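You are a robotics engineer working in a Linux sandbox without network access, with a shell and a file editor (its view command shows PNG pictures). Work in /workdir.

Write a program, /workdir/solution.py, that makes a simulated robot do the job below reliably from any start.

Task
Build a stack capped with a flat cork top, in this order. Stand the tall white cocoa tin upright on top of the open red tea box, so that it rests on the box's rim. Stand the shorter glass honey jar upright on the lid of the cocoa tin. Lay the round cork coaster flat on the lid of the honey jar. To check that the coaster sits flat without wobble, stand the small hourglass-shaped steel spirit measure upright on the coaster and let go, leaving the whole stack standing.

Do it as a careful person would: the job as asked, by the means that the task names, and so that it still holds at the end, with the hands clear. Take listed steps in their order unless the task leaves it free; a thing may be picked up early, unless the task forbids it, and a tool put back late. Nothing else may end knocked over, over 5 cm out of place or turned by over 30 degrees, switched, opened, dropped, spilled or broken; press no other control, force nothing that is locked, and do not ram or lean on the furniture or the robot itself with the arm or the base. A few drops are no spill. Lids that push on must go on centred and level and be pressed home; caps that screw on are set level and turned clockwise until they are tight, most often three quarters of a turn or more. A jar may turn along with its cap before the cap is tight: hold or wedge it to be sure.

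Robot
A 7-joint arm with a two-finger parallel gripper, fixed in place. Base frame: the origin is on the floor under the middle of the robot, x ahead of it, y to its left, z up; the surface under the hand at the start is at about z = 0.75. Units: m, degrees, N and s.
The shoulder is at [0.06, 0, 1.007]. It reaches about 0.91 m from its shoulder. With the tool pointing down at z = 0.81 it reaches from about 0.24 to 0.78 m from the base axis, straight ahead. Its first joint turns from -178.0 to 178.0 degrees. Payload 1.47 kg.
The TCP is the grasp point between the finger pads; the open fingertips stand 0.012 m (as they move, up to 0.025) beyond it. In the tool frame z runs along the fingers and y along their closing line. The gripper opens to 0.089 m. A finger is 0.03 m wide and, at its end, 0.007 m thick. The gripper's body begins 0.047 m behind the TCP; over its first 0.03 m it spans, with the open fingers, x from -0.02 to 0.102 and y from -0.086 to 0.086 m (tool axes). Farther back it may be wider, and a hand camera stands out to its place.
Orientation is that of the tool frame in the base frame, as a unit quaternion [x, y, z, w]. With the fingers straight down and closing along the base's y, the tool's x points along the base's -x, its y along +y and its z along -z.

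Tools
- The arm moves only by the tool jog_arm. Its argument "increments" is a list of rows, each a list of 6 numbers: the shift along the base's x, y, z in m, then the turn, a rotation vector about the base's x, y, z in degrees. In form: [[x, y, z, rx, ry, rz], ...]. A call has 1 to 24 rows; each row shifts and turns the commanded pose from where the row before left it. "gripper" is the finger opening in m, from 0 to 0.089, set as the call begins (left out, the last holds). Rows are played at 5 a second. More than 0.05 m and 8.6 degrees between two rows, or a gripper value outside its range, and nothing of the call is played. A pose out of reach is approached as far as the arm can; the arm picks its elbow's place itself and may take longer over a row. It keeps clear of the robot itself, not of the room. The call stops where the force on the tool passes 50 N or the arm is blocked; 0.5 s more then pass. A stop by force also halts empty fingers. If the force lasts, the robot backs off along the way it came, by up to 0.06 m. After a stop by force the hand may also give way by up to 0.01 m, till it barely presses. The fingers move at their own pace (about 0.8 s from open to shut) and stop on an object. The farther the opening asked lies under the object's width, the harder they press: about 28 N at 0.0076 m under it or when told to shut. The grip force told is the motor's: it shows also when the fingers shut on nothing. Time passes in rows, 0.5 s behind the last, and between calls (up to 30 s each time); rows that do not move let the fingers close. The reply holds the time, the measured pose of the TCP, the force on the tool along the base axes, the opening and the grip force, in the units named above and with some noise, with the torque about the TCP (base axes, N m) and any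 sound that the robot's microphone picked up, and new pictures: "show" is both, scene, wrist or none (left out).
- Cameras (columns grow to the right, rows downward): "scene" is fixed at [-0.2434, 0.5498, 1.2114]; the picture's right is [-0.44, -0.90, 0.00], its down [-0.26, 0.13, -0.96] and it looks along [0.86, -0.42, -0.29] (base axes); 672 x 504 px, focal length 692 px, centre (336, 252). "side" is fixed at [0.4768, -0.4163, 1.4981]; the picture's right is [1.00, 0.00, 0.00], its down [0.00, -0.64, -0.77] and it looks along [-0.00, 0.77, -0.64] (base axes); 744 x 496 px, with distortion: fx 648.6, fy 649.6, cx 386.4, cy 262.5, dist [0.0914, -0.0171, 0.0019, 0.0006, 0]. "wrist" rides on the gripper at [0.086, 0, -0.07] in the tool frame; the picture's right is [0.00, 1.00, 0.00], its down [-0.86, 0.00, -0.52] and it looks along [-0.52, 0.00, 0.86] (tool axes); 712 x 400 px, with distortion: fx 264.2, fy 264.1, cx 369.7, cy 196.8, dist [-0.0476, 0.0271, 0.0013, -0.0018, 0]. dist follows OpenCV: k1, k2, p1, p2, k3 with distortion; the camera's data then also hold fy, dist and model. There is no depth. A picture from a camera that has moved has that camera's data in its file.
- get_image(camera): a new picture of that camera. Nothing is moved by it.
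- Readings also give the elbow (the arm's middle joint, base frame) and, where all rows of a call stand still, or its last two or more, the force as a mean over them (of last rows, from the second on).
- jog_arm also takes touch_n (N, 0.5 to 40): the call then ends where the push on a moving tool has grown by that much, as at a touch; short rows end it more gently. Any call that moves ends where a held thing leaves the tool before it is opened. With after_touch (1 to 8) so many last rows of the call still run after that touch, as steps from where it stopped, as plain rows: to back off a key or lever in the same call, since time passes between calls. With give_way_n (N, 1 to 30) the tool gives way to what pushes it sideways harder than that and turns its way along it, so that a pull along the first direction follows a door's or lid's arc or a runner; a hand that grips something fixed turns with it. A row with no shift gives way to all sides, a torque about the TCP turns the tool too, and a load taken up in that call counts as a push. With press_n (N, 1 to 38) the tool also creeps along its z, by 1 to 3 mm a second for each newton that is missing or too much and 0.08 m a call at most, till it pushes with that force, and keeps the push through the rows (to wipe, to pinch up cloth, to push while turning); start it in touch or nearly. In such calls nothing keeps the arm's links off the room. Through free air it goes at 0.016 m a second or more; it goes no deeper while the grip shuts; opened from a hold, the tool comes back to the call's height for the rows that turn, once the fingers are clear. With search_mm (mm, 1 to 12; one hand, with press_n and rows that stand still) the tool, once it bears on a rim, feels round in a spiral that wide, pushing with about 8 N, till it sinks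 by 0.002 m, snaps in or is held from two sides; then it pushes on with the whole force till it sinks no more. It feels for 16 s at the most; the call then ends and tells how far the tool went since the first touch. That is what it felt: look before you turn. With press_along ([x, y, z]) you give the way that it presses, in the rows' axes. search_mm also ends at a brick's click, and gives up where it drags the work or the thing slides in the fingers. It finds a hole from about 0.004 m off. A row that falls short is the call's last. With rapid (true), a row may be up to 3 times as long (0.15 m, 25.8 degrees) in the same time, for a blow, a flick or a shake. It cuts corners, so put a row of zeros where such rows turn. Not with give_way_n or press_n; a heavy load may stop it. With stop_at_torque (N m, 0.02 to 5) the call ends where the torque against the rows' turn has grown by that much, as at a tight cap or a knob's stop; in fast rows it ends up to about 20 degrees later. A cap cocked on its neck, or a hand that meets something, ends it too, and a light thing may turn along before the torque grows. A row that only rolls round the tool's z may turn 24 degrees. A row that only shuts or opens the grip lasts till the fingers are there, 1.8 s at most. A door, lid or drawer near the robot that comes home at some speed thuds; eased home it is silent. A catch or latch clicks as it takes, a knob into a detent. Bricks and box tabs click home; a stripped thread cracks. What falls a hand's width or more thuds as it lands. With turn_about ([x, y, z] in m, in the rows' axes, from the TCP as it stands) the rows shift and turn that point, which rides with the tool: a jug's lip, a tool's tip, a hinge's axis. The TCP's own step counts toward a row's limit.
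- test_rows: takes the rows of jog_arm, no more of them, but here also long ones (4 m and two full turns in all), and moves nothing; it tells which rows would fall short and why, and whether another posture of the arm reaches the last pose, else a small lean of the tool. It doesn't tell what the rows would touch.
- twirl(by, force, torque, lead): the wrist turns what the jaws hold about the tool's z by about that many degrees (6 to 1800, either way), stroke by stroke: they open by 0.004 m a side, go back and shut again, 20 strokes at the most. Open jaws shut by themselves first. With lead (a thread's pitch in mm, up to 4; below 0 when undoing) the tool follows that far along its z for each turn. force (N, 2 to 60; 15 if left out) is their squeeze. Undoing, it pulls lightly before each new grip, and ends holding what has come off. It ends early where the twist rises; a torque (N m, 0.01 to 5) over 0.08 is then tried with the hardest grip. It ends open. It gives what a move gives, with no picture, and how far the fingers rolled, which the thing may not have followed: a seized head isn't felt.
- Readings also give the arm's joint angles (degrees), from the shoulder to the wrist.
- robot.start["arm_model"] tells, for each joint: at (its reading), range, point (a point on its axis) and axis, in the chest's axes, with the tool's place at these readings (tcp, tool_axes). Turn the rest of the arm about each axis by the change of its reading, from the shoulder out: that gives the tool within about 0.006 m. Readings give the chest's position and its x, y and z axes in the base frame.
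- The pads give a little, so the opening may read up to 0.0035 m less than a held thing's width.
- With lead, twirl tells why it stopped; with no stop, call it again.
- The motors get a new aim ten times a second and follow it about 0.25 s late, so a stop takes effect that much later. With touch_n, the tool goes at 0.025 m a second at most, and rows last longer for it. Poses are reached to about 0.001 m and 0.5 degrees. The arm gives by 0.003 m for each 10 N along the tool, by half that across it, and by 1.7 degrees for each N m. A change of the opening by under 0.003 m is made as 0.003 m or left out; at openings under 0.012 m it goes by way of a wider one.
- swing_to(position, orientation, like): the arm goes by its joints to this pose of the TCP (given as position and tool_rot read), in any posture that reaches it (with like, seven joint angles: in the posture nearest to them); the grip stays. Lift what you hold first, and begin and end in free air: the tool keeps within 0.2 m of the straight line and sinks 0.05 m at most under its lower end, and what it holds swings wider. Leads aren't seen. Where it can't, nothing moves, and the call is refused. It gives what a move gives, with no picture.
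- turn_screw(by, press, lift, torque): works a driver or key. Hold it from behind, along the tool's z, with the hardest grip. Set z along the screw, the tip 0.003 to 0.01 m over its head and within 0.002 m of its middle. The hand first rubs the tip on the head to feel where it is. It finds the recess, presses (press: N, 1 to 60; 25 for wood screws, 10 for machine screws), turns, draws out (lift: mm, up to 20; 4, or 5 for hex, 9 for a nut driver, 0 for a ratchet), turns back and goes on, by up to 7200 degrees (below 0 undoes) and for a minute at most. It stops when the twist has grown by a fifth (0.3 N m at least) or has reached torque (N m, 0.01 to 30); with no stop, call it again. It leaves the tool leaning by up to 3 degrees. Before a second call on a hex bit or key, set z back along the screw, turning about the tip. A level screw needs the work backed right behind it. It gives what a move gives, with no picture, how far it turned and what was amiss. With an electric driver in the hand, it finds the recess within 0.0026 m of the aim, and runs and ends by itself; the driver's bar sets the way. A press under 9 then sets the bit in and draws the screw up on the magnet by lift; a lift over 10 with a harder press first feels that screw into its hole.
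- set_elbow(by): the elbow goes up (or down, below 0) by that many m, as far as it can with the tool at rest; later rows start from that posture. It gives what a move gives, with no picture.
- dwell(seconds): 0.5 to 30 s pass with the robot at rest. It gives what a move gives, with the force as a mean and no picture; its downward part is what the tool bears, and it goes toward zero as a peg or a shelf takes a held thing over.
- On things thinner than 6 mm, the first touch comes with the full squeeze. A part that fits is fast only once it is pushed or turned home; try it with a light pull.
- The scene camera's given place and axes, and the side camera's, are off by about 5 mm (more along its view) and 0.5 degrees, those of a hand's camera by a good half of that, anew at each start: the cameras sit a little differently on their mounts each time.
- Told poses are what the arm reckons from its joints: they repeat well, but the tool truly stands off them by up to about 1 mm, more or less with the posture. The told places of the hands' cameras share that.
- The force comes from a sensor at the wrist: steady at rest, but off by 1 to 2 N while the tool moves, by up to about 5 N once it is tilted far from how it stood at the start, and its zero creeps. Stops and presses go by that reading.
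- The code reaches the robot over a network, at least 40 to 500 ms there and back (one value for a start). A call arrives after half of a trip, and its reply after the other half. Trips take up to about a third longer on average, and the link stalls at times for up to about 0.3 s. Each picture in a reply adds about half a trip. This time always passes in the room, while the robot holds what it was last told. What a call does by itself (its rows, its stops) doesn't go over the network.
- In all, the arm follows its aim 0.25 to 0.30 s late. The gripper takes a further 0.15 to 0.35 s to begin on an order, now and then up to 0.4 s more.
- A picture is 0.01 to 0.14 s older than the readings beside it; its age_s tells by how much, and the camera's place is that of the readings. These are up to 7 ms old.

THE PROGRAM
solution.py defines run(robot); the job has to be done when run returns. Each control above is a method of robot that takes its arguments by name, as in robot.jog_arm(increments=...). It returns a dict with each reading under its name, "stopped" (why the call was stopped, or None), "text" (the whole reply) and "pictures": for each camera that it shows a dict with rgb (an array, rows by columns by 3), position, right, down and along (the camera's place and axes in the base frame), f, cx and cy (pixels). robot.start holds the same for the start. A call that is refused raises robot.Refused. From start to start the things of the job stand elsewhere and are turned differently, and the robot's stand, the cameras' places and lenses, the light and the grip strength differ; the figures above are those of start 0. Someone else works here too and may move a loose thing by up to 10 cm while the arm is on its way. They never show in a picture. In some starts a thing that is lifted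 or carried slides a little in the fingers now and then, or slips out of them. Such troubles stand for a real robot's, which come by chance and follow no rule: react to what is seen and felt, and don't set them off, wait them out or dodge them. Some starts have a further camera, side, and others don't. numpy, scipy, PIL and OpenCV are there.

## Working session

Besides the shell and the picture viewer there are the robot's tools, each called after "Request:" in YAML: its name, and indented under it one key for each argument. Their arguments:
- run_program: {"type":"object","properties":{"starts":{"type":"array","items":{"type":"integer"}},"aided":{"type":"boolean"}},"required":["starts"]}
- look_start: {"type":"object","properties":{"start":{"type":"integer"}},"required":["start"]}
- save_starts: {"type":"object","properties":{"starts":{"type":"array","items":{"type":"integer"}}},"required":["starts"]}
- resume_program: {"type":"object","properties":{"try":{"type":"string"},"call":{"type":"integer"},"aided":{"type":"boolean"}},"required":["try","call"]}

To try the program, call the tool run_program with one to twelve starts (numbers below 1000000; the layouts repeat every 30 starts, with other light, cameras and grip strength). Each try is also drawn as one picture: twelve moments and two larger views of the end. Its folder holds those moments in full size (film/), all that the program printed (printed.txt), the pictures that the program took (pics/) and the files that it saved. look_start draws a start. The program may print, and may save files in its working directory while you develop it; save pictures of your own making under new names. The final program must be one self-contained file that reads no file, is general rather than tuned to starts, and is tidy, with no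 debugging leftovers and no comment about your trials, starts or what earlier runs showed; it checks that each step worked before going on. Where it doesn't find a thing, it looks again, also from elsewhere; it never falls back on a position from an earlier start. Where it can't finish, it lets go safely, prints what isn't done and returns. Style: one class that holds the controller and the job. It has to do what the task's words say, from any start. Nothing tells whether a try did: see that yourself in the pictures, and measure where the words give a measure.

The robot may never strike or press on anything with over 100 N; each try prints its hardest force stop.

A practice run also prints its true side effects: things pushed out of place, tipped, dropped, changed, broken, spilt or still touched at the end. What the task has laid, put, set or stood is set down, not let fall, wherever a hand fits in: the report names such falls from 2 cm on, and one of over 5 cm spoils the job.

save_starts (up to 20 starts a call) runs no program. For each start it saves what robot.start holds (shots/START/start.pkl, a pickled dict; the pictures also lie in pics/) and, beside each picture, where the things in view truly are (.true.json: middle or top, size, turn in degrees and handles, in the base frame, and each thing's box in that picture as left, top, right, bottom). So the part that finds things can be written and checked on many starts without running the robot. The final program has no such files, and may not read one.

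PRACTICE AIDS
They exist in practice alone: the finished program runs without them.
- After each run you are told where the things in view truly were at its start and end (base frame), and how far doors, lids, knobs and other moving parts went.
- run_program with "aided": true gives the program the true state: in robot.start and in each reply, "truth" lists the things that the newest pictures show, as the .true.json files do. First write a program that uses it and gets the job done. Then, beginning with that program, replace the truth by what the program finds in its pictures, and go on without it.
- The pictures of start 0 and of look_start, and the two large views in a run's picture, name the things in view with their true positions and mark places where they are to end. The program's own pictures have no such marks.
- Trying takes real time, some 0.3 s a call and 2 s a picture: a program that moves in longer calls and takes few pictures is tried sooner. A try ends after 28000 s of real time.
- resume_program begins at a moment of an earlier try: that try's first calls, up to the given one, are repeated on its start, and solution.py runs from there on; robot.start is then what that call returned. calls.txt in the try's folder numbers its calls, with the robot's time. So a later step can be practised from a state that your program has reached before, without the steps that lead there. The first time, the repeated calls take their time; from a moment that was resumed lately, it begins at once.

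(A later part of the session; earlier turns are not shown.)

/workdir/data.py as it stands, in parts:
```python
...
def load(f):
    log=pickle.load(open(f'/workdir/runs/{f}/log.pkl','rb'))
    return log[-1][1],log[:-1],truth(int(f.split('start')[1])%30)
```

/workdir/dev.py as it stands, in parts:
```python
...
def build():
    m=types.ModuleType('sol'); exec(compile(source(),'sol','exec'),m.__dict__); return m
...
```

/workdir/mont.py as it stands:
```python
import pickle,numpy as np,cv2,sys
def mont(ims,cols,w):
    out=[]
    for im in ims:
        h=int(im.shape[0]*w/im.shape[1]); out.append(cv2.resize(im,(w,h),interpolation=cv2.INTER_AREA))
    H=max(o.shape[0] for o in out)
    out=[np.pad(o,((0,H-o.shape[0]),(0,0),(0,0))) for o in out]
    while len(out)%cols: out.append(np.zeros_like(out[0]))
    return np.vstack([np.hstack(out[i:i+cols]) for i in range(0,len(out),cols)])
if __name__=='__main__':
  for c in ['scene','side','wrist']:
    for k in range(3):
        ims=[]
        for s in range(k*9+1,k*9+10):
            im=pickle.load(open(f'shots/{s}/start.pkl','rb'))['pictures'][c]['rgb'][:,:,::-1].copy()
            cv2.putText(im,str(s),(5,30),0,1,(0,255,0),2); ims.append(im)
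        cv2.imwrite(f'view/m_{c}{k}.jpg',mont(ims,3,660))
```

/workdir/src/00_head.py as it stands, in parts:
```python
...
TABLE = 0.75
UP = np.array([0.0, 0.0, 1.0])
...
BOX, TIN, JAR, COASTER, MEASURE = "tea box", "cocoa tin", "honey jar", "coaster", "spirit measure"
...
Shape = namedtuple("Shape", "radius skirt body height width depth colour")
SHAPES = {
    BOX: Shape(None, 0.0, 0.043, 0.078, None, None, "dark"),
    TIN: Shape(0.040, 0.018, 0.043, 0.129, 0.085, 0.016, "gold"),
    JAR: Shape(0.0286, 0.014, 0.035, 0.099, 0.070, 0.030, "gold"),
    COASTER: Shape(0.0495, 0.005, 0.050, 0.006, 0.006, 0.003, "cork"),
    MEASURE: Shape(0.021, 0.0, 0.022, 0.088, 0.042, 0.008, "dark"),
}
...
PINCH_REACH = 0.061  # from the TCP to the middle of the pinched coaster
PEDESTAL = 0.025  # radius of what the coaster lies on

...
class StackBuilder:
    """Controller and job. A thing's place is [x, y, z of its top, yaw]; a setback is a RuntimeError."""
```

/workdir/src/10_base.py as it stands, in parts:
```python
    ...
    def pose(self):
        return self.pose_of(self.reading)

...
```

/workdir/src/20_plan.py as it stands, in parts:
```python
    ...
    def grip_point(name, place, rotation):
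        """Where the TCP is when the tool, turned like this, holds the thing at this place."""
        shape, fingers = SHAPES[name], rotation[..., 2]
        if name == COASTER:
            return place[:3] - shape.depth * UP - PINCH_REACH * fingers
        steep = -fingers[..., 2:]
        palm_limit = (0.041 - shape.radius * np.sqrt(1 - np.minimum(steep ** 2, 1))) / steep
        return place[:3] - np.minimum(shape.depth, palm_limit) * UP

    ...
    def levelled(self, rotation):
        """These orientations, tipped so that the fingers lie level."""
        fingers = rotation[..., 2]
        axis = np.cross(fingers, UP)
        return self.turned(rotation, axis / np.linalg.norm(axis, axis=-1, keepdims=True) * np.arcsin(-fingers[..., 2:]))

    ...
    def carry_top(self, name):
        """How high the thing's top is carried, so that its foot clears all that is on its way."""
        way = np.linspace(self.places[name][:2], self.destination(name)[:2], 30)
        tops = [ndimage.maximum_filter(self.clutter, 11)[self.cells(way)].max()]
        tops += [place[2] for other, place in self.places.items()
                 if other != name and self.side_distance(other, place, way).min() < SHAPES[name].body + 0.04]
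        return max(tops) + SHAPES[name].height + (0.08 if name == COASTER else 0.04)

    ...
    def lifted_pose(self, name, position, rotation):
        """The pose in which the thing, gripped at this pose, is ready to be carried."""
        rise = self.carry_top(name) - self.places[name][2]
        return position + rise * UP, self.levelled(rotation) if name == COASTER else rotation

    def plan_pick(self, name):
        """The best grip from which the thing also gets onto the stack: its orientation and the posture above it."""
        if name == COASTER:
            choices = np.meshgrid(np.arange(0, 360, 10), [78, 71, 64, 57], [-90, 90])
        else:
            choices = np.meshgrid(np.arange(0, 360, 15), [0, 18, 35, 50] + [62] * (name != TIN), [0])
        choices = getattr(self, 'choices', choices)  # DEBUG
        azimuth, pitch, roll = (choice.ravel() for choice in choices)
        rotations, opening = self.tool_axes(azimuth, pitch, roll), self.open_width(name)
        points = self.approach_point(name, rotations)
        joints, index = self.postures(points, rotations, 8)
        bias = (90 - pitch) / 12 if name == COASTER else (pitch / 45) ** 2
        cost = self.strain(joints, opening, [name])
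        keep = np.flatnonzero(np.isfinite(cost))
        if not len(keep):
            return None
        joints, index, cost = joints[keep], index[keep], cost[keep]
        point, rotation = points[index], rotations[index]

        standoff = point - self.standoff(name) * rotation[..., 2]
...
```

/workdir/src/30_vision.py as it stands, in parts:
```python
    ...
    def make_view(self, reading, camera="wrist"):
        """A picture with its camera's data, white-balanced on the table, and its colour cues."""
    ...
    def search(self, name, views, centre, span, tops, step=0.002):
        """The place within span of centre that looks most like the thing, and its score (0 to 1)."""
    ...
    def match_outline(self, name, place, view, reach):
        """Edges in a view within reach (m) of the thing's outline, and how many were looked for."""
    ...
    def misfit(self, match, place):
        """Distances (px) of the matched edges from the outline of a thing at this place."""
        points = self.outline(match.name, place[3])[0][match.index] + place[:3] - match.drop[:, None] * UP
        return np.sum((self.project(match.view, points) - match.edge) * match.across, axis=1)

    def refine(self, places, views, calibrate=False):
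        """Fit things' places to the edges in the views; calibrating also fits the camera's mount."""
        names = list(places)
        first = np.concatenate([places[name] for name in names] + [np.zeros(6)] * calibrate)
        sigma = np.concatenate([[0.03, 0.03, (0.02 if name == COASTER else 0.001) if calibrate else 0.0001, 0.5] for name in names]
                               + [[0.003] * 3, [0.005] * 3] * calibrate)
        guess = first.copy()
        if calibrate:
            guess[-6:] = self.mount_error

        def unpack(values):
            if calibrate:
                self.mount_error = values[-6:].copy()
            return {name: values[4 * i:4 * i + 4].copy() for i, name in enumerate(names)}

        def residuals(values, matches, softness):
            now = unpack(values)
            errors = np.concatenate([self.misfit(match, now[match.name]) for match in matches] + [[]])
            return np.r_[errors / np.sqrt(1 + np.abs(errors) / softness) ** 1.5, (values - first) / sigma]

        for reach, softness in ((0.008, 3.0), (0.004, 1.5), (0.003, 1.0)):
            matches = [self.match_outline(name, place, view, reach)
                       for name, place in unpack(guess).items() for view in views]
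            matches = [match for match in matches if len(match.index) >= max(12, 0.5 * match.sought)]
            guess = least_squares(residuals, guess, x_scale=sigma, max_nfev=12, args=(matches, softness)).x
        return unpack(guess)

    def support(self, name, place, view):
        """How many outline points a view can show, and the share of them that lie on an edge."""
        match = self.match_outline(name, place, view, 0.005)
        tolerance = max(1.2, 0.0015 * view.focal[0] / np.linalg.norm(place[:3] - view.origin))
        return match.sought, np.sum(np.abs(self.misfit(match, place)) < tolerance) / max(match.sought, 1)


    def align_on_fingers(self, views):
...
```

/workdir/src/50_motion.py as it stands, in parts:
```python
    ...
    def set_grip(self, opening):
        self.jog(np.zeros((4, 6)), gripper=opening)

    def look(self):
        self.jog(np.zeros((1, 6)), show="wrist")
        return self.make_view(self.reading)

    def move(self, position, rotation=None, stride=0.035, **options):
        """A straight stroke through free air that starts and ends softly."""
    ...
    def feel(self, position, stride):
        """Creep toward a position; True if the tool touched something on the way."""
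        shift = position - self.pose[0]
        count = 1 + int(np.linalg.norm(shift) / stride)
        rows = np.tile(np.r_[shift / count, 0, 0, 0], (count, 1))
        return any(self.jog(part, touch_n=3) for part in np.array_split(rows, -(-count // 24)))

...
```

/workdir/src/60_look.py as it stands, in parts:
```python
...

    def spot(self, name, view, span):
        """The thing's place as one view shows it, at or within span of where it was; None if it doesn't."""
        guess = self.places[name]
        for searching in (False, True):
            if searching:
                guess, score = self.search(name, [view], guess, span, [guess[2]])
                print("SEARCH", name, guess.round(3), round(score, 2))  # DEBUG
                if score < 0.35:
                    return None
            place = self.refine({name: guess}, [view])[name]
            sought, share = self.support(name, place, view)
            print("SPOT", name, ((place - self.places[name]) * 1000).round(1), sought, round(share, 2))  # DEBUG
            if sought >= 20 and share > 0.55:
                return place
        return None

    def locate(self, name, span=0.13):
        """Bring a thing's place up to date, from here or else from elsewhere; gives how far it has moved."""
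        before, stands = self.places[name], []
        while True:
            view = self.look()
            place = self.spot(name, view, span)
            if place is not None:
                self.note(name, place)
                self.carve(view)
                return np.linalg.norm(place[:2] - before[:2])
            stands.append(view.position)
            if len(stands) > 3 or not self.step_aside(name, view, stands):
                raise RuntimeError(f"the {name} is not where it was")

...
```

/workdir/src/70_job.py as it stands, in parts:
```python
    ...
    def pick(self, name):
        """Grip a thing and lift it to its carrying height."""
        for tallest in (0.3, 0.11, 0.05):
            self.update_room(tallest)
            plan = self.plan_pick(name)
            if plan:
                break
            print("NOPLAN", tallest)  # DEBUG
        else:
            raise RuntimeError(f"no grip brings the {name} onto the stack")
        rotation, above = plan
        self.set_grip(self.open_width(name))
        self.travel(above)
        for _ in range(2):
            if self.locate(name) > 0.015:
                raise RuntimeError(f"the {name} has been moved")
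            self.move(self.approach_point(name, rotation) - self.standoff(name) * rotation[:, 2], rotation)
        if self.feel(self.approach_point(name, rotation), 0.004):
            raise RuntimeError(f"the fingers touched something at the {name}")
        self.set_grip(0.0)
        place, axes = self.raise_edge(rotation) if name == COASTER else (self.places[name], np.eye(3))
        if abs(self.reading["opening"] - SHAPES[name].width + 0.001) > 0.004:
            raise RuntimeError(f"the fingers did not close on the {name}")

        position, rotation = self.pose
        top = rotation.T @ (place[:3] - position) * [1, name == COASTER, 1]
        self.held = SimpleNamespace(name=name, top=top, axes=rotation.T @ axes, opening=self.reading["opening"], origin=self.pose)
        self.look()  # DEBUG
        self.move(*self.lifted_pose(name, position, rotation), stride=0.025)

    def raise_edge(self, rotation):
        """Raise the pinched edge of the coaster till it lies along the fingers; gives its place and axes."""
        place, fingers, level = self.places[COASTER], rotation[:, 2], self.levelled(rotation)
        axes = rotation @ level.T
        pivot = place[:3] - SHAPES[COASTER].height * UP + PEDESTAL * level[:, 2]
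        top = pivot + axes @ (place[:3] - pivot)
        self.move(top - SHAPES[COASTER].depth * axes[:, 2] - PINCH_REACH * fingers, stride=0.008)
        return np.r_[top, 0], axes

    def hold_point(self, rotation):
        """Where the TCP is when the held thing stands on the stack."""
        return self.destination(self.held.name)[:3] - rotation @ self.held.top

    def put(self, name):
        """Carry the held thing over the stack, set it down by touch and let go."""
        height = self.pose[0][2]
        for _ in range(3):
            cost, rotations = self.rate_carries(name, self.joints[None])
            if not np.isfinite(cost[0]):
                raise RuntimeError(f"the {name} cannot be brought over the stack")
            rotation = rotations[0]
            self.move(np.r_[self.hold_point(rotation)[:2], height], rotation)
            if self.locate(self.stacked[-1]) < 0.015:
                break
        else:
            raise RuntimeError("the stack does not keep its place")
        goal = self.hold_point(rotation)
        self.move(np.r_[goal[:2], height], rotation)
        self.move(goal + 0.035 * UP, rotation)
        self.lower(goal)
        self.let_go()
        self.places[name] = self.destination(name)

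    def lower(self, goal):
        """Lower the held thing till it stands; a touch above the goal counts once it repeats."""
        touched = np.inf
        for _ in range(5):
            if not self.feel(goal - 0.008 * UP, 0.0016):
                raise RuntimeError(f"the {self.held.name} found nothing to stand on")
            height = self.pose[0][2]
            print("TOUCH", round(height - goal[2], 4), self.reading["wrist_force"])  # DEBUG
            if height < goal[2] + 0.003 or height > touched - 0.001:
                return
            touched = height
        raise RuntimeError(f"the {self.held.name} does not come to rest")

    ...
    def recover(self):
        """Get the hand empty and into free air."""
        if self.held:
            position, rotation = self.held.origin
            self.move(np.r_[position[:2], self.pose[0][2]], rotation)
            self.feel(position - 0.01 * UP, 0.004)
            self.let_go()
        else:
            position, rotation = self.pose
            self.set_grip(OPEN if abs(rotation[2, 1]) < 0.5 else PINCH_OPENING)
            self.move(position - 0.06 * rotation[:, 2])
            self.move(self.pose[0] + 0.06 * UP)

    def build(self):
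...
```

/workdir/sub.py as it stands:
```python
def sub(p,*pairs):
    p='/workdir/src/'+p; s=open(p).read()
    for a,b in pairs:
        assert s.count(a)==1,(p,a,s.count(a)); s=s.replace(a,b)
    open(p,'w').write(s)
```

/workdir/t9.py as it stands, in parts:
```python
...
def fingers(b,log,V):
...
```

View /workdir/view/a.jpg

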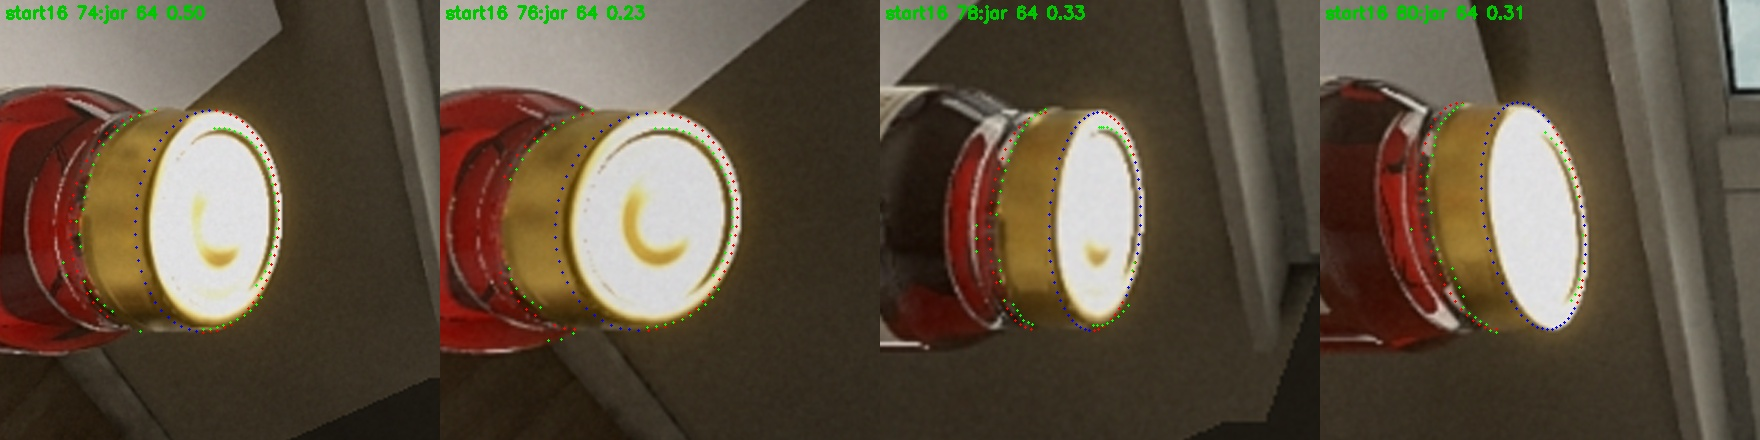

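```bash
cd /workdir && cat > t16.py <<'E'
import pickle,glob,re,sys,types,numpy as np,dev,io,contextlib
m=dev.build(); rng=np.random.default_rng(0)
def sup(b,name,place,v,reach):
    mt=b.match_outline(name,place,v,reach); tol=max(1.2,0.0015*v.focal[0]/np.linalg.norm(place[:3]-v.origin))
    return np.sum(np.abs(b.misfit(mt,place))<tol)/max(mt.sought,1), mt.sought
P={};N={}
for d in sorted(glob.glob('runs/013_*')+glob.glob('runs/011_*')):
    st,log,_=pickle.load(open(d+'/log.pkl','rb')); b=m.StackBuilder(types.SimpleNamespace(start=st))
    for mm in re.finditer(r'  #(\d+) .*\nSPOT ([a-z ]+) \[',open(d+'/dbg.txt').read()):
        c,name=int(mm[1]),mm[2]; k,a,r,s=log[c-1]
        if 'slipped' in open(d+'/dbg.txt').read()[:mm.start()] or (d[-2:] in('10','11') and '011' in d and name==m.COASTER): continue
        b.held=s['held']; b.mount_error=s['mount_error']; v=b.make_view(r); p0=s['places'][name]
        p=b.refine({name:p0},[v])[name]; a1,n=sup(b,name,p,v,.005)
        if n<20: continue
        P.setdefault(name,[]).append((a1,sup(b,name,p,v,.002)[0],np.linalg.norm((p-p0)[:2]),d[5:],c))
        for _ in range(3):
            t=rng.uniform(0,7); g=p0+np.r_[np.cos(t),np.sin(t),0,0]*rng.uniform(.012,.08); q=b.refine({name:g},[v])[name]; a1,n=sup(b,name,q,v,.005)
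            if n>=20 and np.linalg.norm((q-p)[:2])>.006: N.setdefault(name,[]).append((a1,sup(b,name,q,v,.002)[0]))
for n in P:
    A=np.array([x[:3] for x in P[n]]); B=np.array(N[n])
    print(n,len(A),len(B)); 
    for i in (0,1): print('  pos',np.sort(A[:,i])[:9].round(2),'neg',np.sort(B[:,i])[::-1][:9].round(2))
    print('  ',[(x[3],x[4],round(x[2]*1000)) for x in sorted(P[n],key=lambda x:x[1])[:4]])
E
python3 t16.py
```

```text
cocoa tin 73 193
  pos [0.3  0.31 0.58 0.66 0.74 0.75 0.78 0.8  0.81] neg [0.16 0.13 0.12 0.12 0.12 0.12 0.11 0.11 0.1 ]
  pos [0.34 0.42 0.72 0.78 0.81 0.86 0.88 0.88 0.89] neg [0.17 0.16 0.14 0.14 0.13 0.13 0.12 0.12 0.12]
   [('013_start15', 51, 3), ('013_start17', 52, 3), ('013_start16', 53, 3), ('011_start11', 20, 2)]
tea box 18 40
  pos [0.67 0.71 0.73 0.75 0.77 0.78 0.81 0.83 0.84] neg [0.91 0.74 0.66 0.54 0.49 0.4  0.38 0.26 0.22]
  pos [0.71 0.72 0.75 0.77 0.78 0.78 0.83 0.84 0.84] neg [0.91 0.84 0.66 0.61 0.58 0.5  0.43 0.3  0.27]
   [('011_start3', 30, 3), ('013_start14', 31, 2), ('011_start11', 29, 6), ('013_start9', 29, 2)]
honey jar 75 216
  pos [0.34 0.38 0.41 0.41 0.41 0.47 0.48 0.62 0.72] neg [0.41 0.16 0.16 0.14 0.14 0.14 0.14 0.14 0.12]
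  pos [0.38 0.39 0.41 0.41 0.45 0.48 0.5  0.64 0.77] neg [0.44 0.16 0.16 0.16 0.16 0.16 0.14 0.14 0.12]
   [('013_start16', 105, 2), ('013_start16', 80, 1), ('013_start16', 76, 1), ('013_start16', 103, 1)]
coaster 59 146
  pos [0.66 0.72 0.77 0.77 0.78 0.8  0.82 0.83 0.83] neg [0.52 0.52 0.5  0.41 0.41 0.3  0.3  0.28 0.12]
  pos [0.72 0.76 0.8  0.81 0.83 0.83 0.83 0.84 0.84] neg [0.55 0.52 0.51 0.47 0.41 0.34 0.33 0.3  0.11]
   [('011_start1', 87, 4), ('011_start8', 66, 1), ('013_start13', 93, 0), ('013_start17', 84, 6)]
spirit measure 42 121
  pos [0.88 0.89 0.89 0.89 0.91 0.94 0.94 0.97 0.98] neg [0.5  0.39 0.38 0.38 0.36 0.28 0.25 0.24 0.22]
  pos [0.89 0.92 0.94 0.95 0.97 0.98 0.98 0.98 0.98] neg [0.62 0.47 0.47 0.42 0.36 0.34 0.34 0.32 0.31]
   [('013_start16', 135, 1), ('011_start1', 107, 1), ('013_start7', 105, 0), ('013_start11', 103, 1)]
```

```bash
cd /workdir && python3 ov.py 013_start15 51:tin 013_start17 52:tin 013_start16 53:tin 105:jar 011_start3 30:box 013_start14 31:box 011_start11 29:box 013_start9 29:box
```

```text
(no output)
```

View /workdir/view/a.jpg

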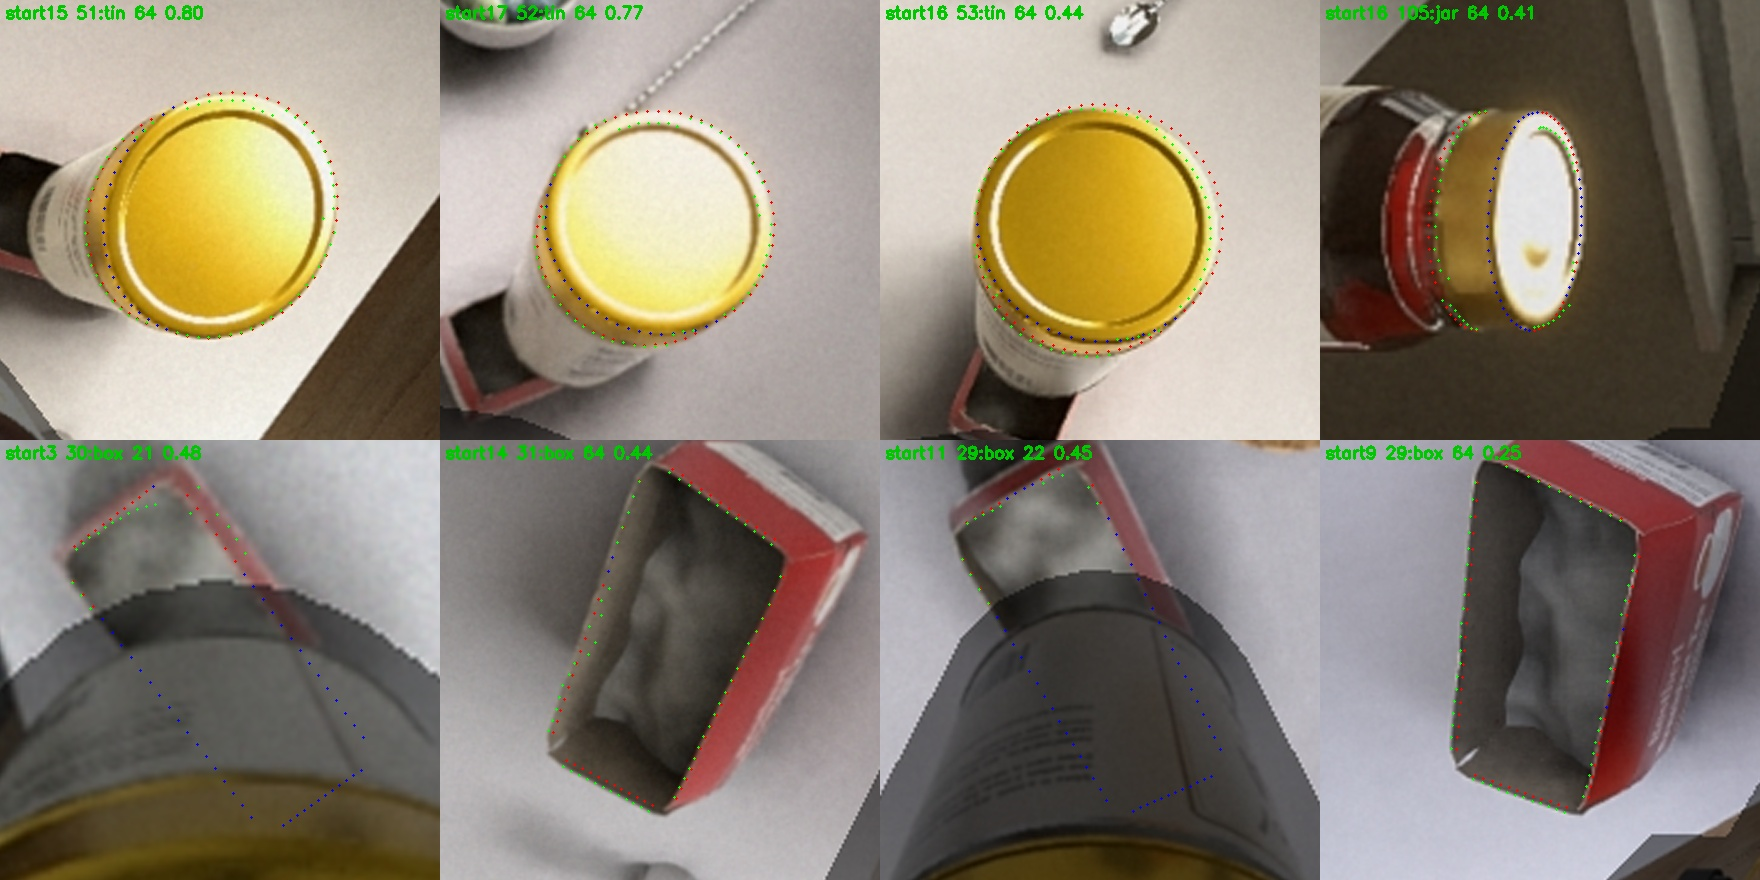

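```bash
cd /workdir && python3 - <<'E'
from sub import sub
sub('00_head.py',
("TIN: Shape(0.040, 0.018, 0.043, 0.129, 0.085, 0.016,","TIN: Shape(0.040, 0.018, 0.043, 0.129, 0.085, 0.021,"),
("JAR: Shape(0.0286, 0.014, 0.035, 0.099, 0.070, 0.030,","JAR: Shape(0.0286, 0.014, 0.035, 0.099, 0.070, 0.040,"),
("MEASURE: Shape(0.021, 0.0, 0.022, 0.088, 0.042, 0.008,","MEASURE: Shape(0.021, 0.0, 0.022, 0.088, 0.033, 0.040,"),
("PEDESTAL = 0.025","HANG_DEPTH = 0.031  # from the rim down to the TCP when the measure hangs on level fingers by its flare\nPEDESTAL = 0.025"))
sub('20_plan.py',
("""        steep = -fingers[..., 2:]
        palm_limit = (0.041 - shape.radius * np.sqrt(1 - np.minimum(steep ** 2, 1))) / steep
""","""        steep = np.clip(-fingers[..., 2:], 0.01, 1)
        palm_limit = (0.043 - shape.radius * np.sqrt(1 - steep ** 2)) / steep
"""),
("self.levelled(rotation) if name == COASTER else rotation","self.levelled(rotation) if name in (COASTER, MEASURE) else rotation"),
("""        else:
            choices = np.meshgrid(np.arange(0, 360, 15), [0, 18, 35, 50] + [62] * (name != TIN), [0])
""","""        else:
            choices = np.meshgrid(np.arange(0, 360, 15), [68, 62, 55, 48] if name == MEASURE else [0, 18, 35, 50], [0])
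"""),
("bias = (90 - pitch) / 12 if name == COASTER else (pitch / 45) ** 2","bias = (90 - pitch) / 12 if name in (COASTER, MEASURE) else (pitch / 40) ** 2"),
("(0.08 if name == COASTER else 0.04)","{COASTER: 0.08, MEASURE: 0.06}.get(name, 0.04)"))
sub('30_vision.py',
("""        sigma = np.concatenate([[0.03, 0.03, (0.02 if name == COASTER else 0.001) if calibrate else 0.0001, 0.5] for name in names]
                               + [[0.003] * 3, [0.005] * 3] * calibrate)
""","""        sigma = np.concatenate([
            [0.03, 0.03, (0.02 if name == COASTER else 0.001) if calibrate else 0.0001, 0.5 if name == BOX else 0.0001]
            for name in names] + [[0.003] * 3, [0.005] * 3] * calibrate)
"""),
("match = self.match_outline(name, place, view, 0.005)","match = self.match_outline(name, place, view, 0.003)"),
("np.sum(np.abs(self.misfit(match, place)) < tolerance) / max(match.sought, 1)\n\n","np.sum(np.abs(self.misfit(match, place)) < tolerance) / max(match.sought, 1)\n"))
s=open('src/60_look.py').read()
a=s.index("    def spot("); b=s.index("    def locate(")
s=s[:a]+'''    def spot(self, name, view, known, span):
        """The thing's place as one view shows it, within span of a known place; None if it doesn't."""
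        sightings = []
        for searching in (False, True):
            guess = self.search(name, [view], known, span, [known[2]])[0] if searching else known
            place = self.refine({name: guess}, [view])[name]
            sought, share = self.support(name, place, view)
            print("SPOT", name, ((place - known) * 1000).round(1), sought, round(share, 2), "searched" * searching)  # DEBUG
            if sought >= 36:
                sightings.append((share, place))
                if share > 0.8:
                    break
        share, place = max(sightings, key=lambda sighting: sighting[0], default=(0, None))
        if share > 0.6:
            return place
        glossy = SHAPES[name].colour == "gold"
        return known if glossy and share > 0.3 and np.linalg.norm(place[:2] - known[:2]) < 0.005 else None

'''+s[b:]
s=s.replace("self.spot(name, view, span)","self.spot(name, view, before, span)")
open('src/60_look.py','w').write(s)
sub('70_job.py',
("        self.set_grip(0.0)\n        place, axes","        self.set_grip(SHAPES[name].width if name == MEASURE else 0.0)\n        place, axes"),
("""        self.look()  # DEBUG
        self.move(*self.lifted_pose(name, position, rotation), stride=0.025)
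""","""        self.look()  # DEBUG
        self.move(*self.lifted_pose(name, position, rotation), stride=0.025)
        if name == MEASURE:
            self.check_hanging()

    def check_hanging(self):
        \"\"\"See that the measure hangs between the level fingers, and where.\"\"\"
        view, (position, rotation) = self.look(), self.pose
        view.usable[:] = 1
        place = self.spot(MEASURE, view, np.r_[position + HANG_DEPTH * UP, 0], 0.02)
        if place is None:
            self.held = None
            raise RuntimeError(f"the {MEASURE} slipped out of the fingers")
        self.held.top = rotation.T @ (np.r_[place[:2] - position[:2], SHAPES[MEASURE].depth])
        self.held.axes = rotation.T
"""),
("""        goal = self.hold_point(rotation)
        self.move(np.r_[goal[:2], height], rotation)
""","""        if name == MEASURE:
            self.check_hanging()
        goal = self.hold_point(rotation)
        self.move(np.r_[goal[:2], height], rotation)
"""),
("""        touched = np.inf
""","""        if self.held.name == MEASURE:
            if self.feel(goal, 0.003):
                raise RuntimeError(f"the fingers touched something over the {COASTER}")
            return
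        touched = np.inf
"""),
("        if name == COASTER:\n            self.move(self.pose[0] + 0.12 * UP)","        if name in (COASTER, MEASURE):\n            self.move(self.pose[0] + (0.12 if name == COASTER else 0.07) * UP)"),
("            self.move(self.pose[0] + 0.06 * UP)\n","            self.move(np.r_[self.pose[0][:2], max(self.pose[0][2], TABLE + 0.25)])\n"))
E
python3 dev.py; cat t11.py
```

```text
import dev,pickle,types,time,sys,numpy as np
from layouts import truth
m=dev.build(); np.set_printoptions(precision=0,suppress=True,linewidth=170)
KEY={m.BOX:'tea box',m.TIN:'tin lid',m.JAR:'jar lid',m.COASTER:'coaster',m.MEASURE:'spirit measure'}
from scipy import ndimage
CL=[(-.03,.276,.06,.095),(-.01,.38,.035,.15),(0,.49,.05,.21),(.115,.18,.025,.1),(.24,-.12,.045,.1),(.05,-.39,.06,.05),(.13,.3,.04,.1)]
for s in map(int,sys.argv[1:]):
    st=pickle.load(open(f'shots/{s}/start.pkl','rb')); th=truth(s)
    b=m.StackBuilder(types.SimpleNamespace(start=st))
    b.places={n:np.r_[th[k]['centre'][:2],th[k]['foot_top_z'][1],np.radians(th[k]['yaw'])] for n,k in KEY.items()}
    c=b.places[m.COASTER]; a=c[3]+np.pi/2; R=np.array([[np.cos(a),-np.sin(a)],[np.sin(a),np.cos(a)]])
    for x,y,r,h in CL:
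        b.clutter[np.linalg.norm(b.voxels[:,:,0,:2]-(c[:2]+R@[x,y]),axis=-1)<r+.01]=.75+h+.03
    b.room_distance=ndimage.distance_transform_edt(b.voxels[...,2]>b.clutter[...,None])*.01
    for n in m.STACK[1:]:
        t=time.time()
        try:
            R,q=b.plan_pick(n); d=b.debug
            print(s,'%-14s cost %.2f %.2f az %4d pitch %d roll %3d'%(n,d[0],d[1],(d[2]-b.azimuth_of(b.places[n])+180)%360-180,d[3],d[4]),np.degrees(d[5]),'gap %.3f %.1fs'%(b.clearance(d[5][None],b.open_width(n),[n])[0],time.time()-t))
        except RuntimeError as e: print(s,n,e)
        b.places[n]=b.destination(n); b.stacked.append(n)
```

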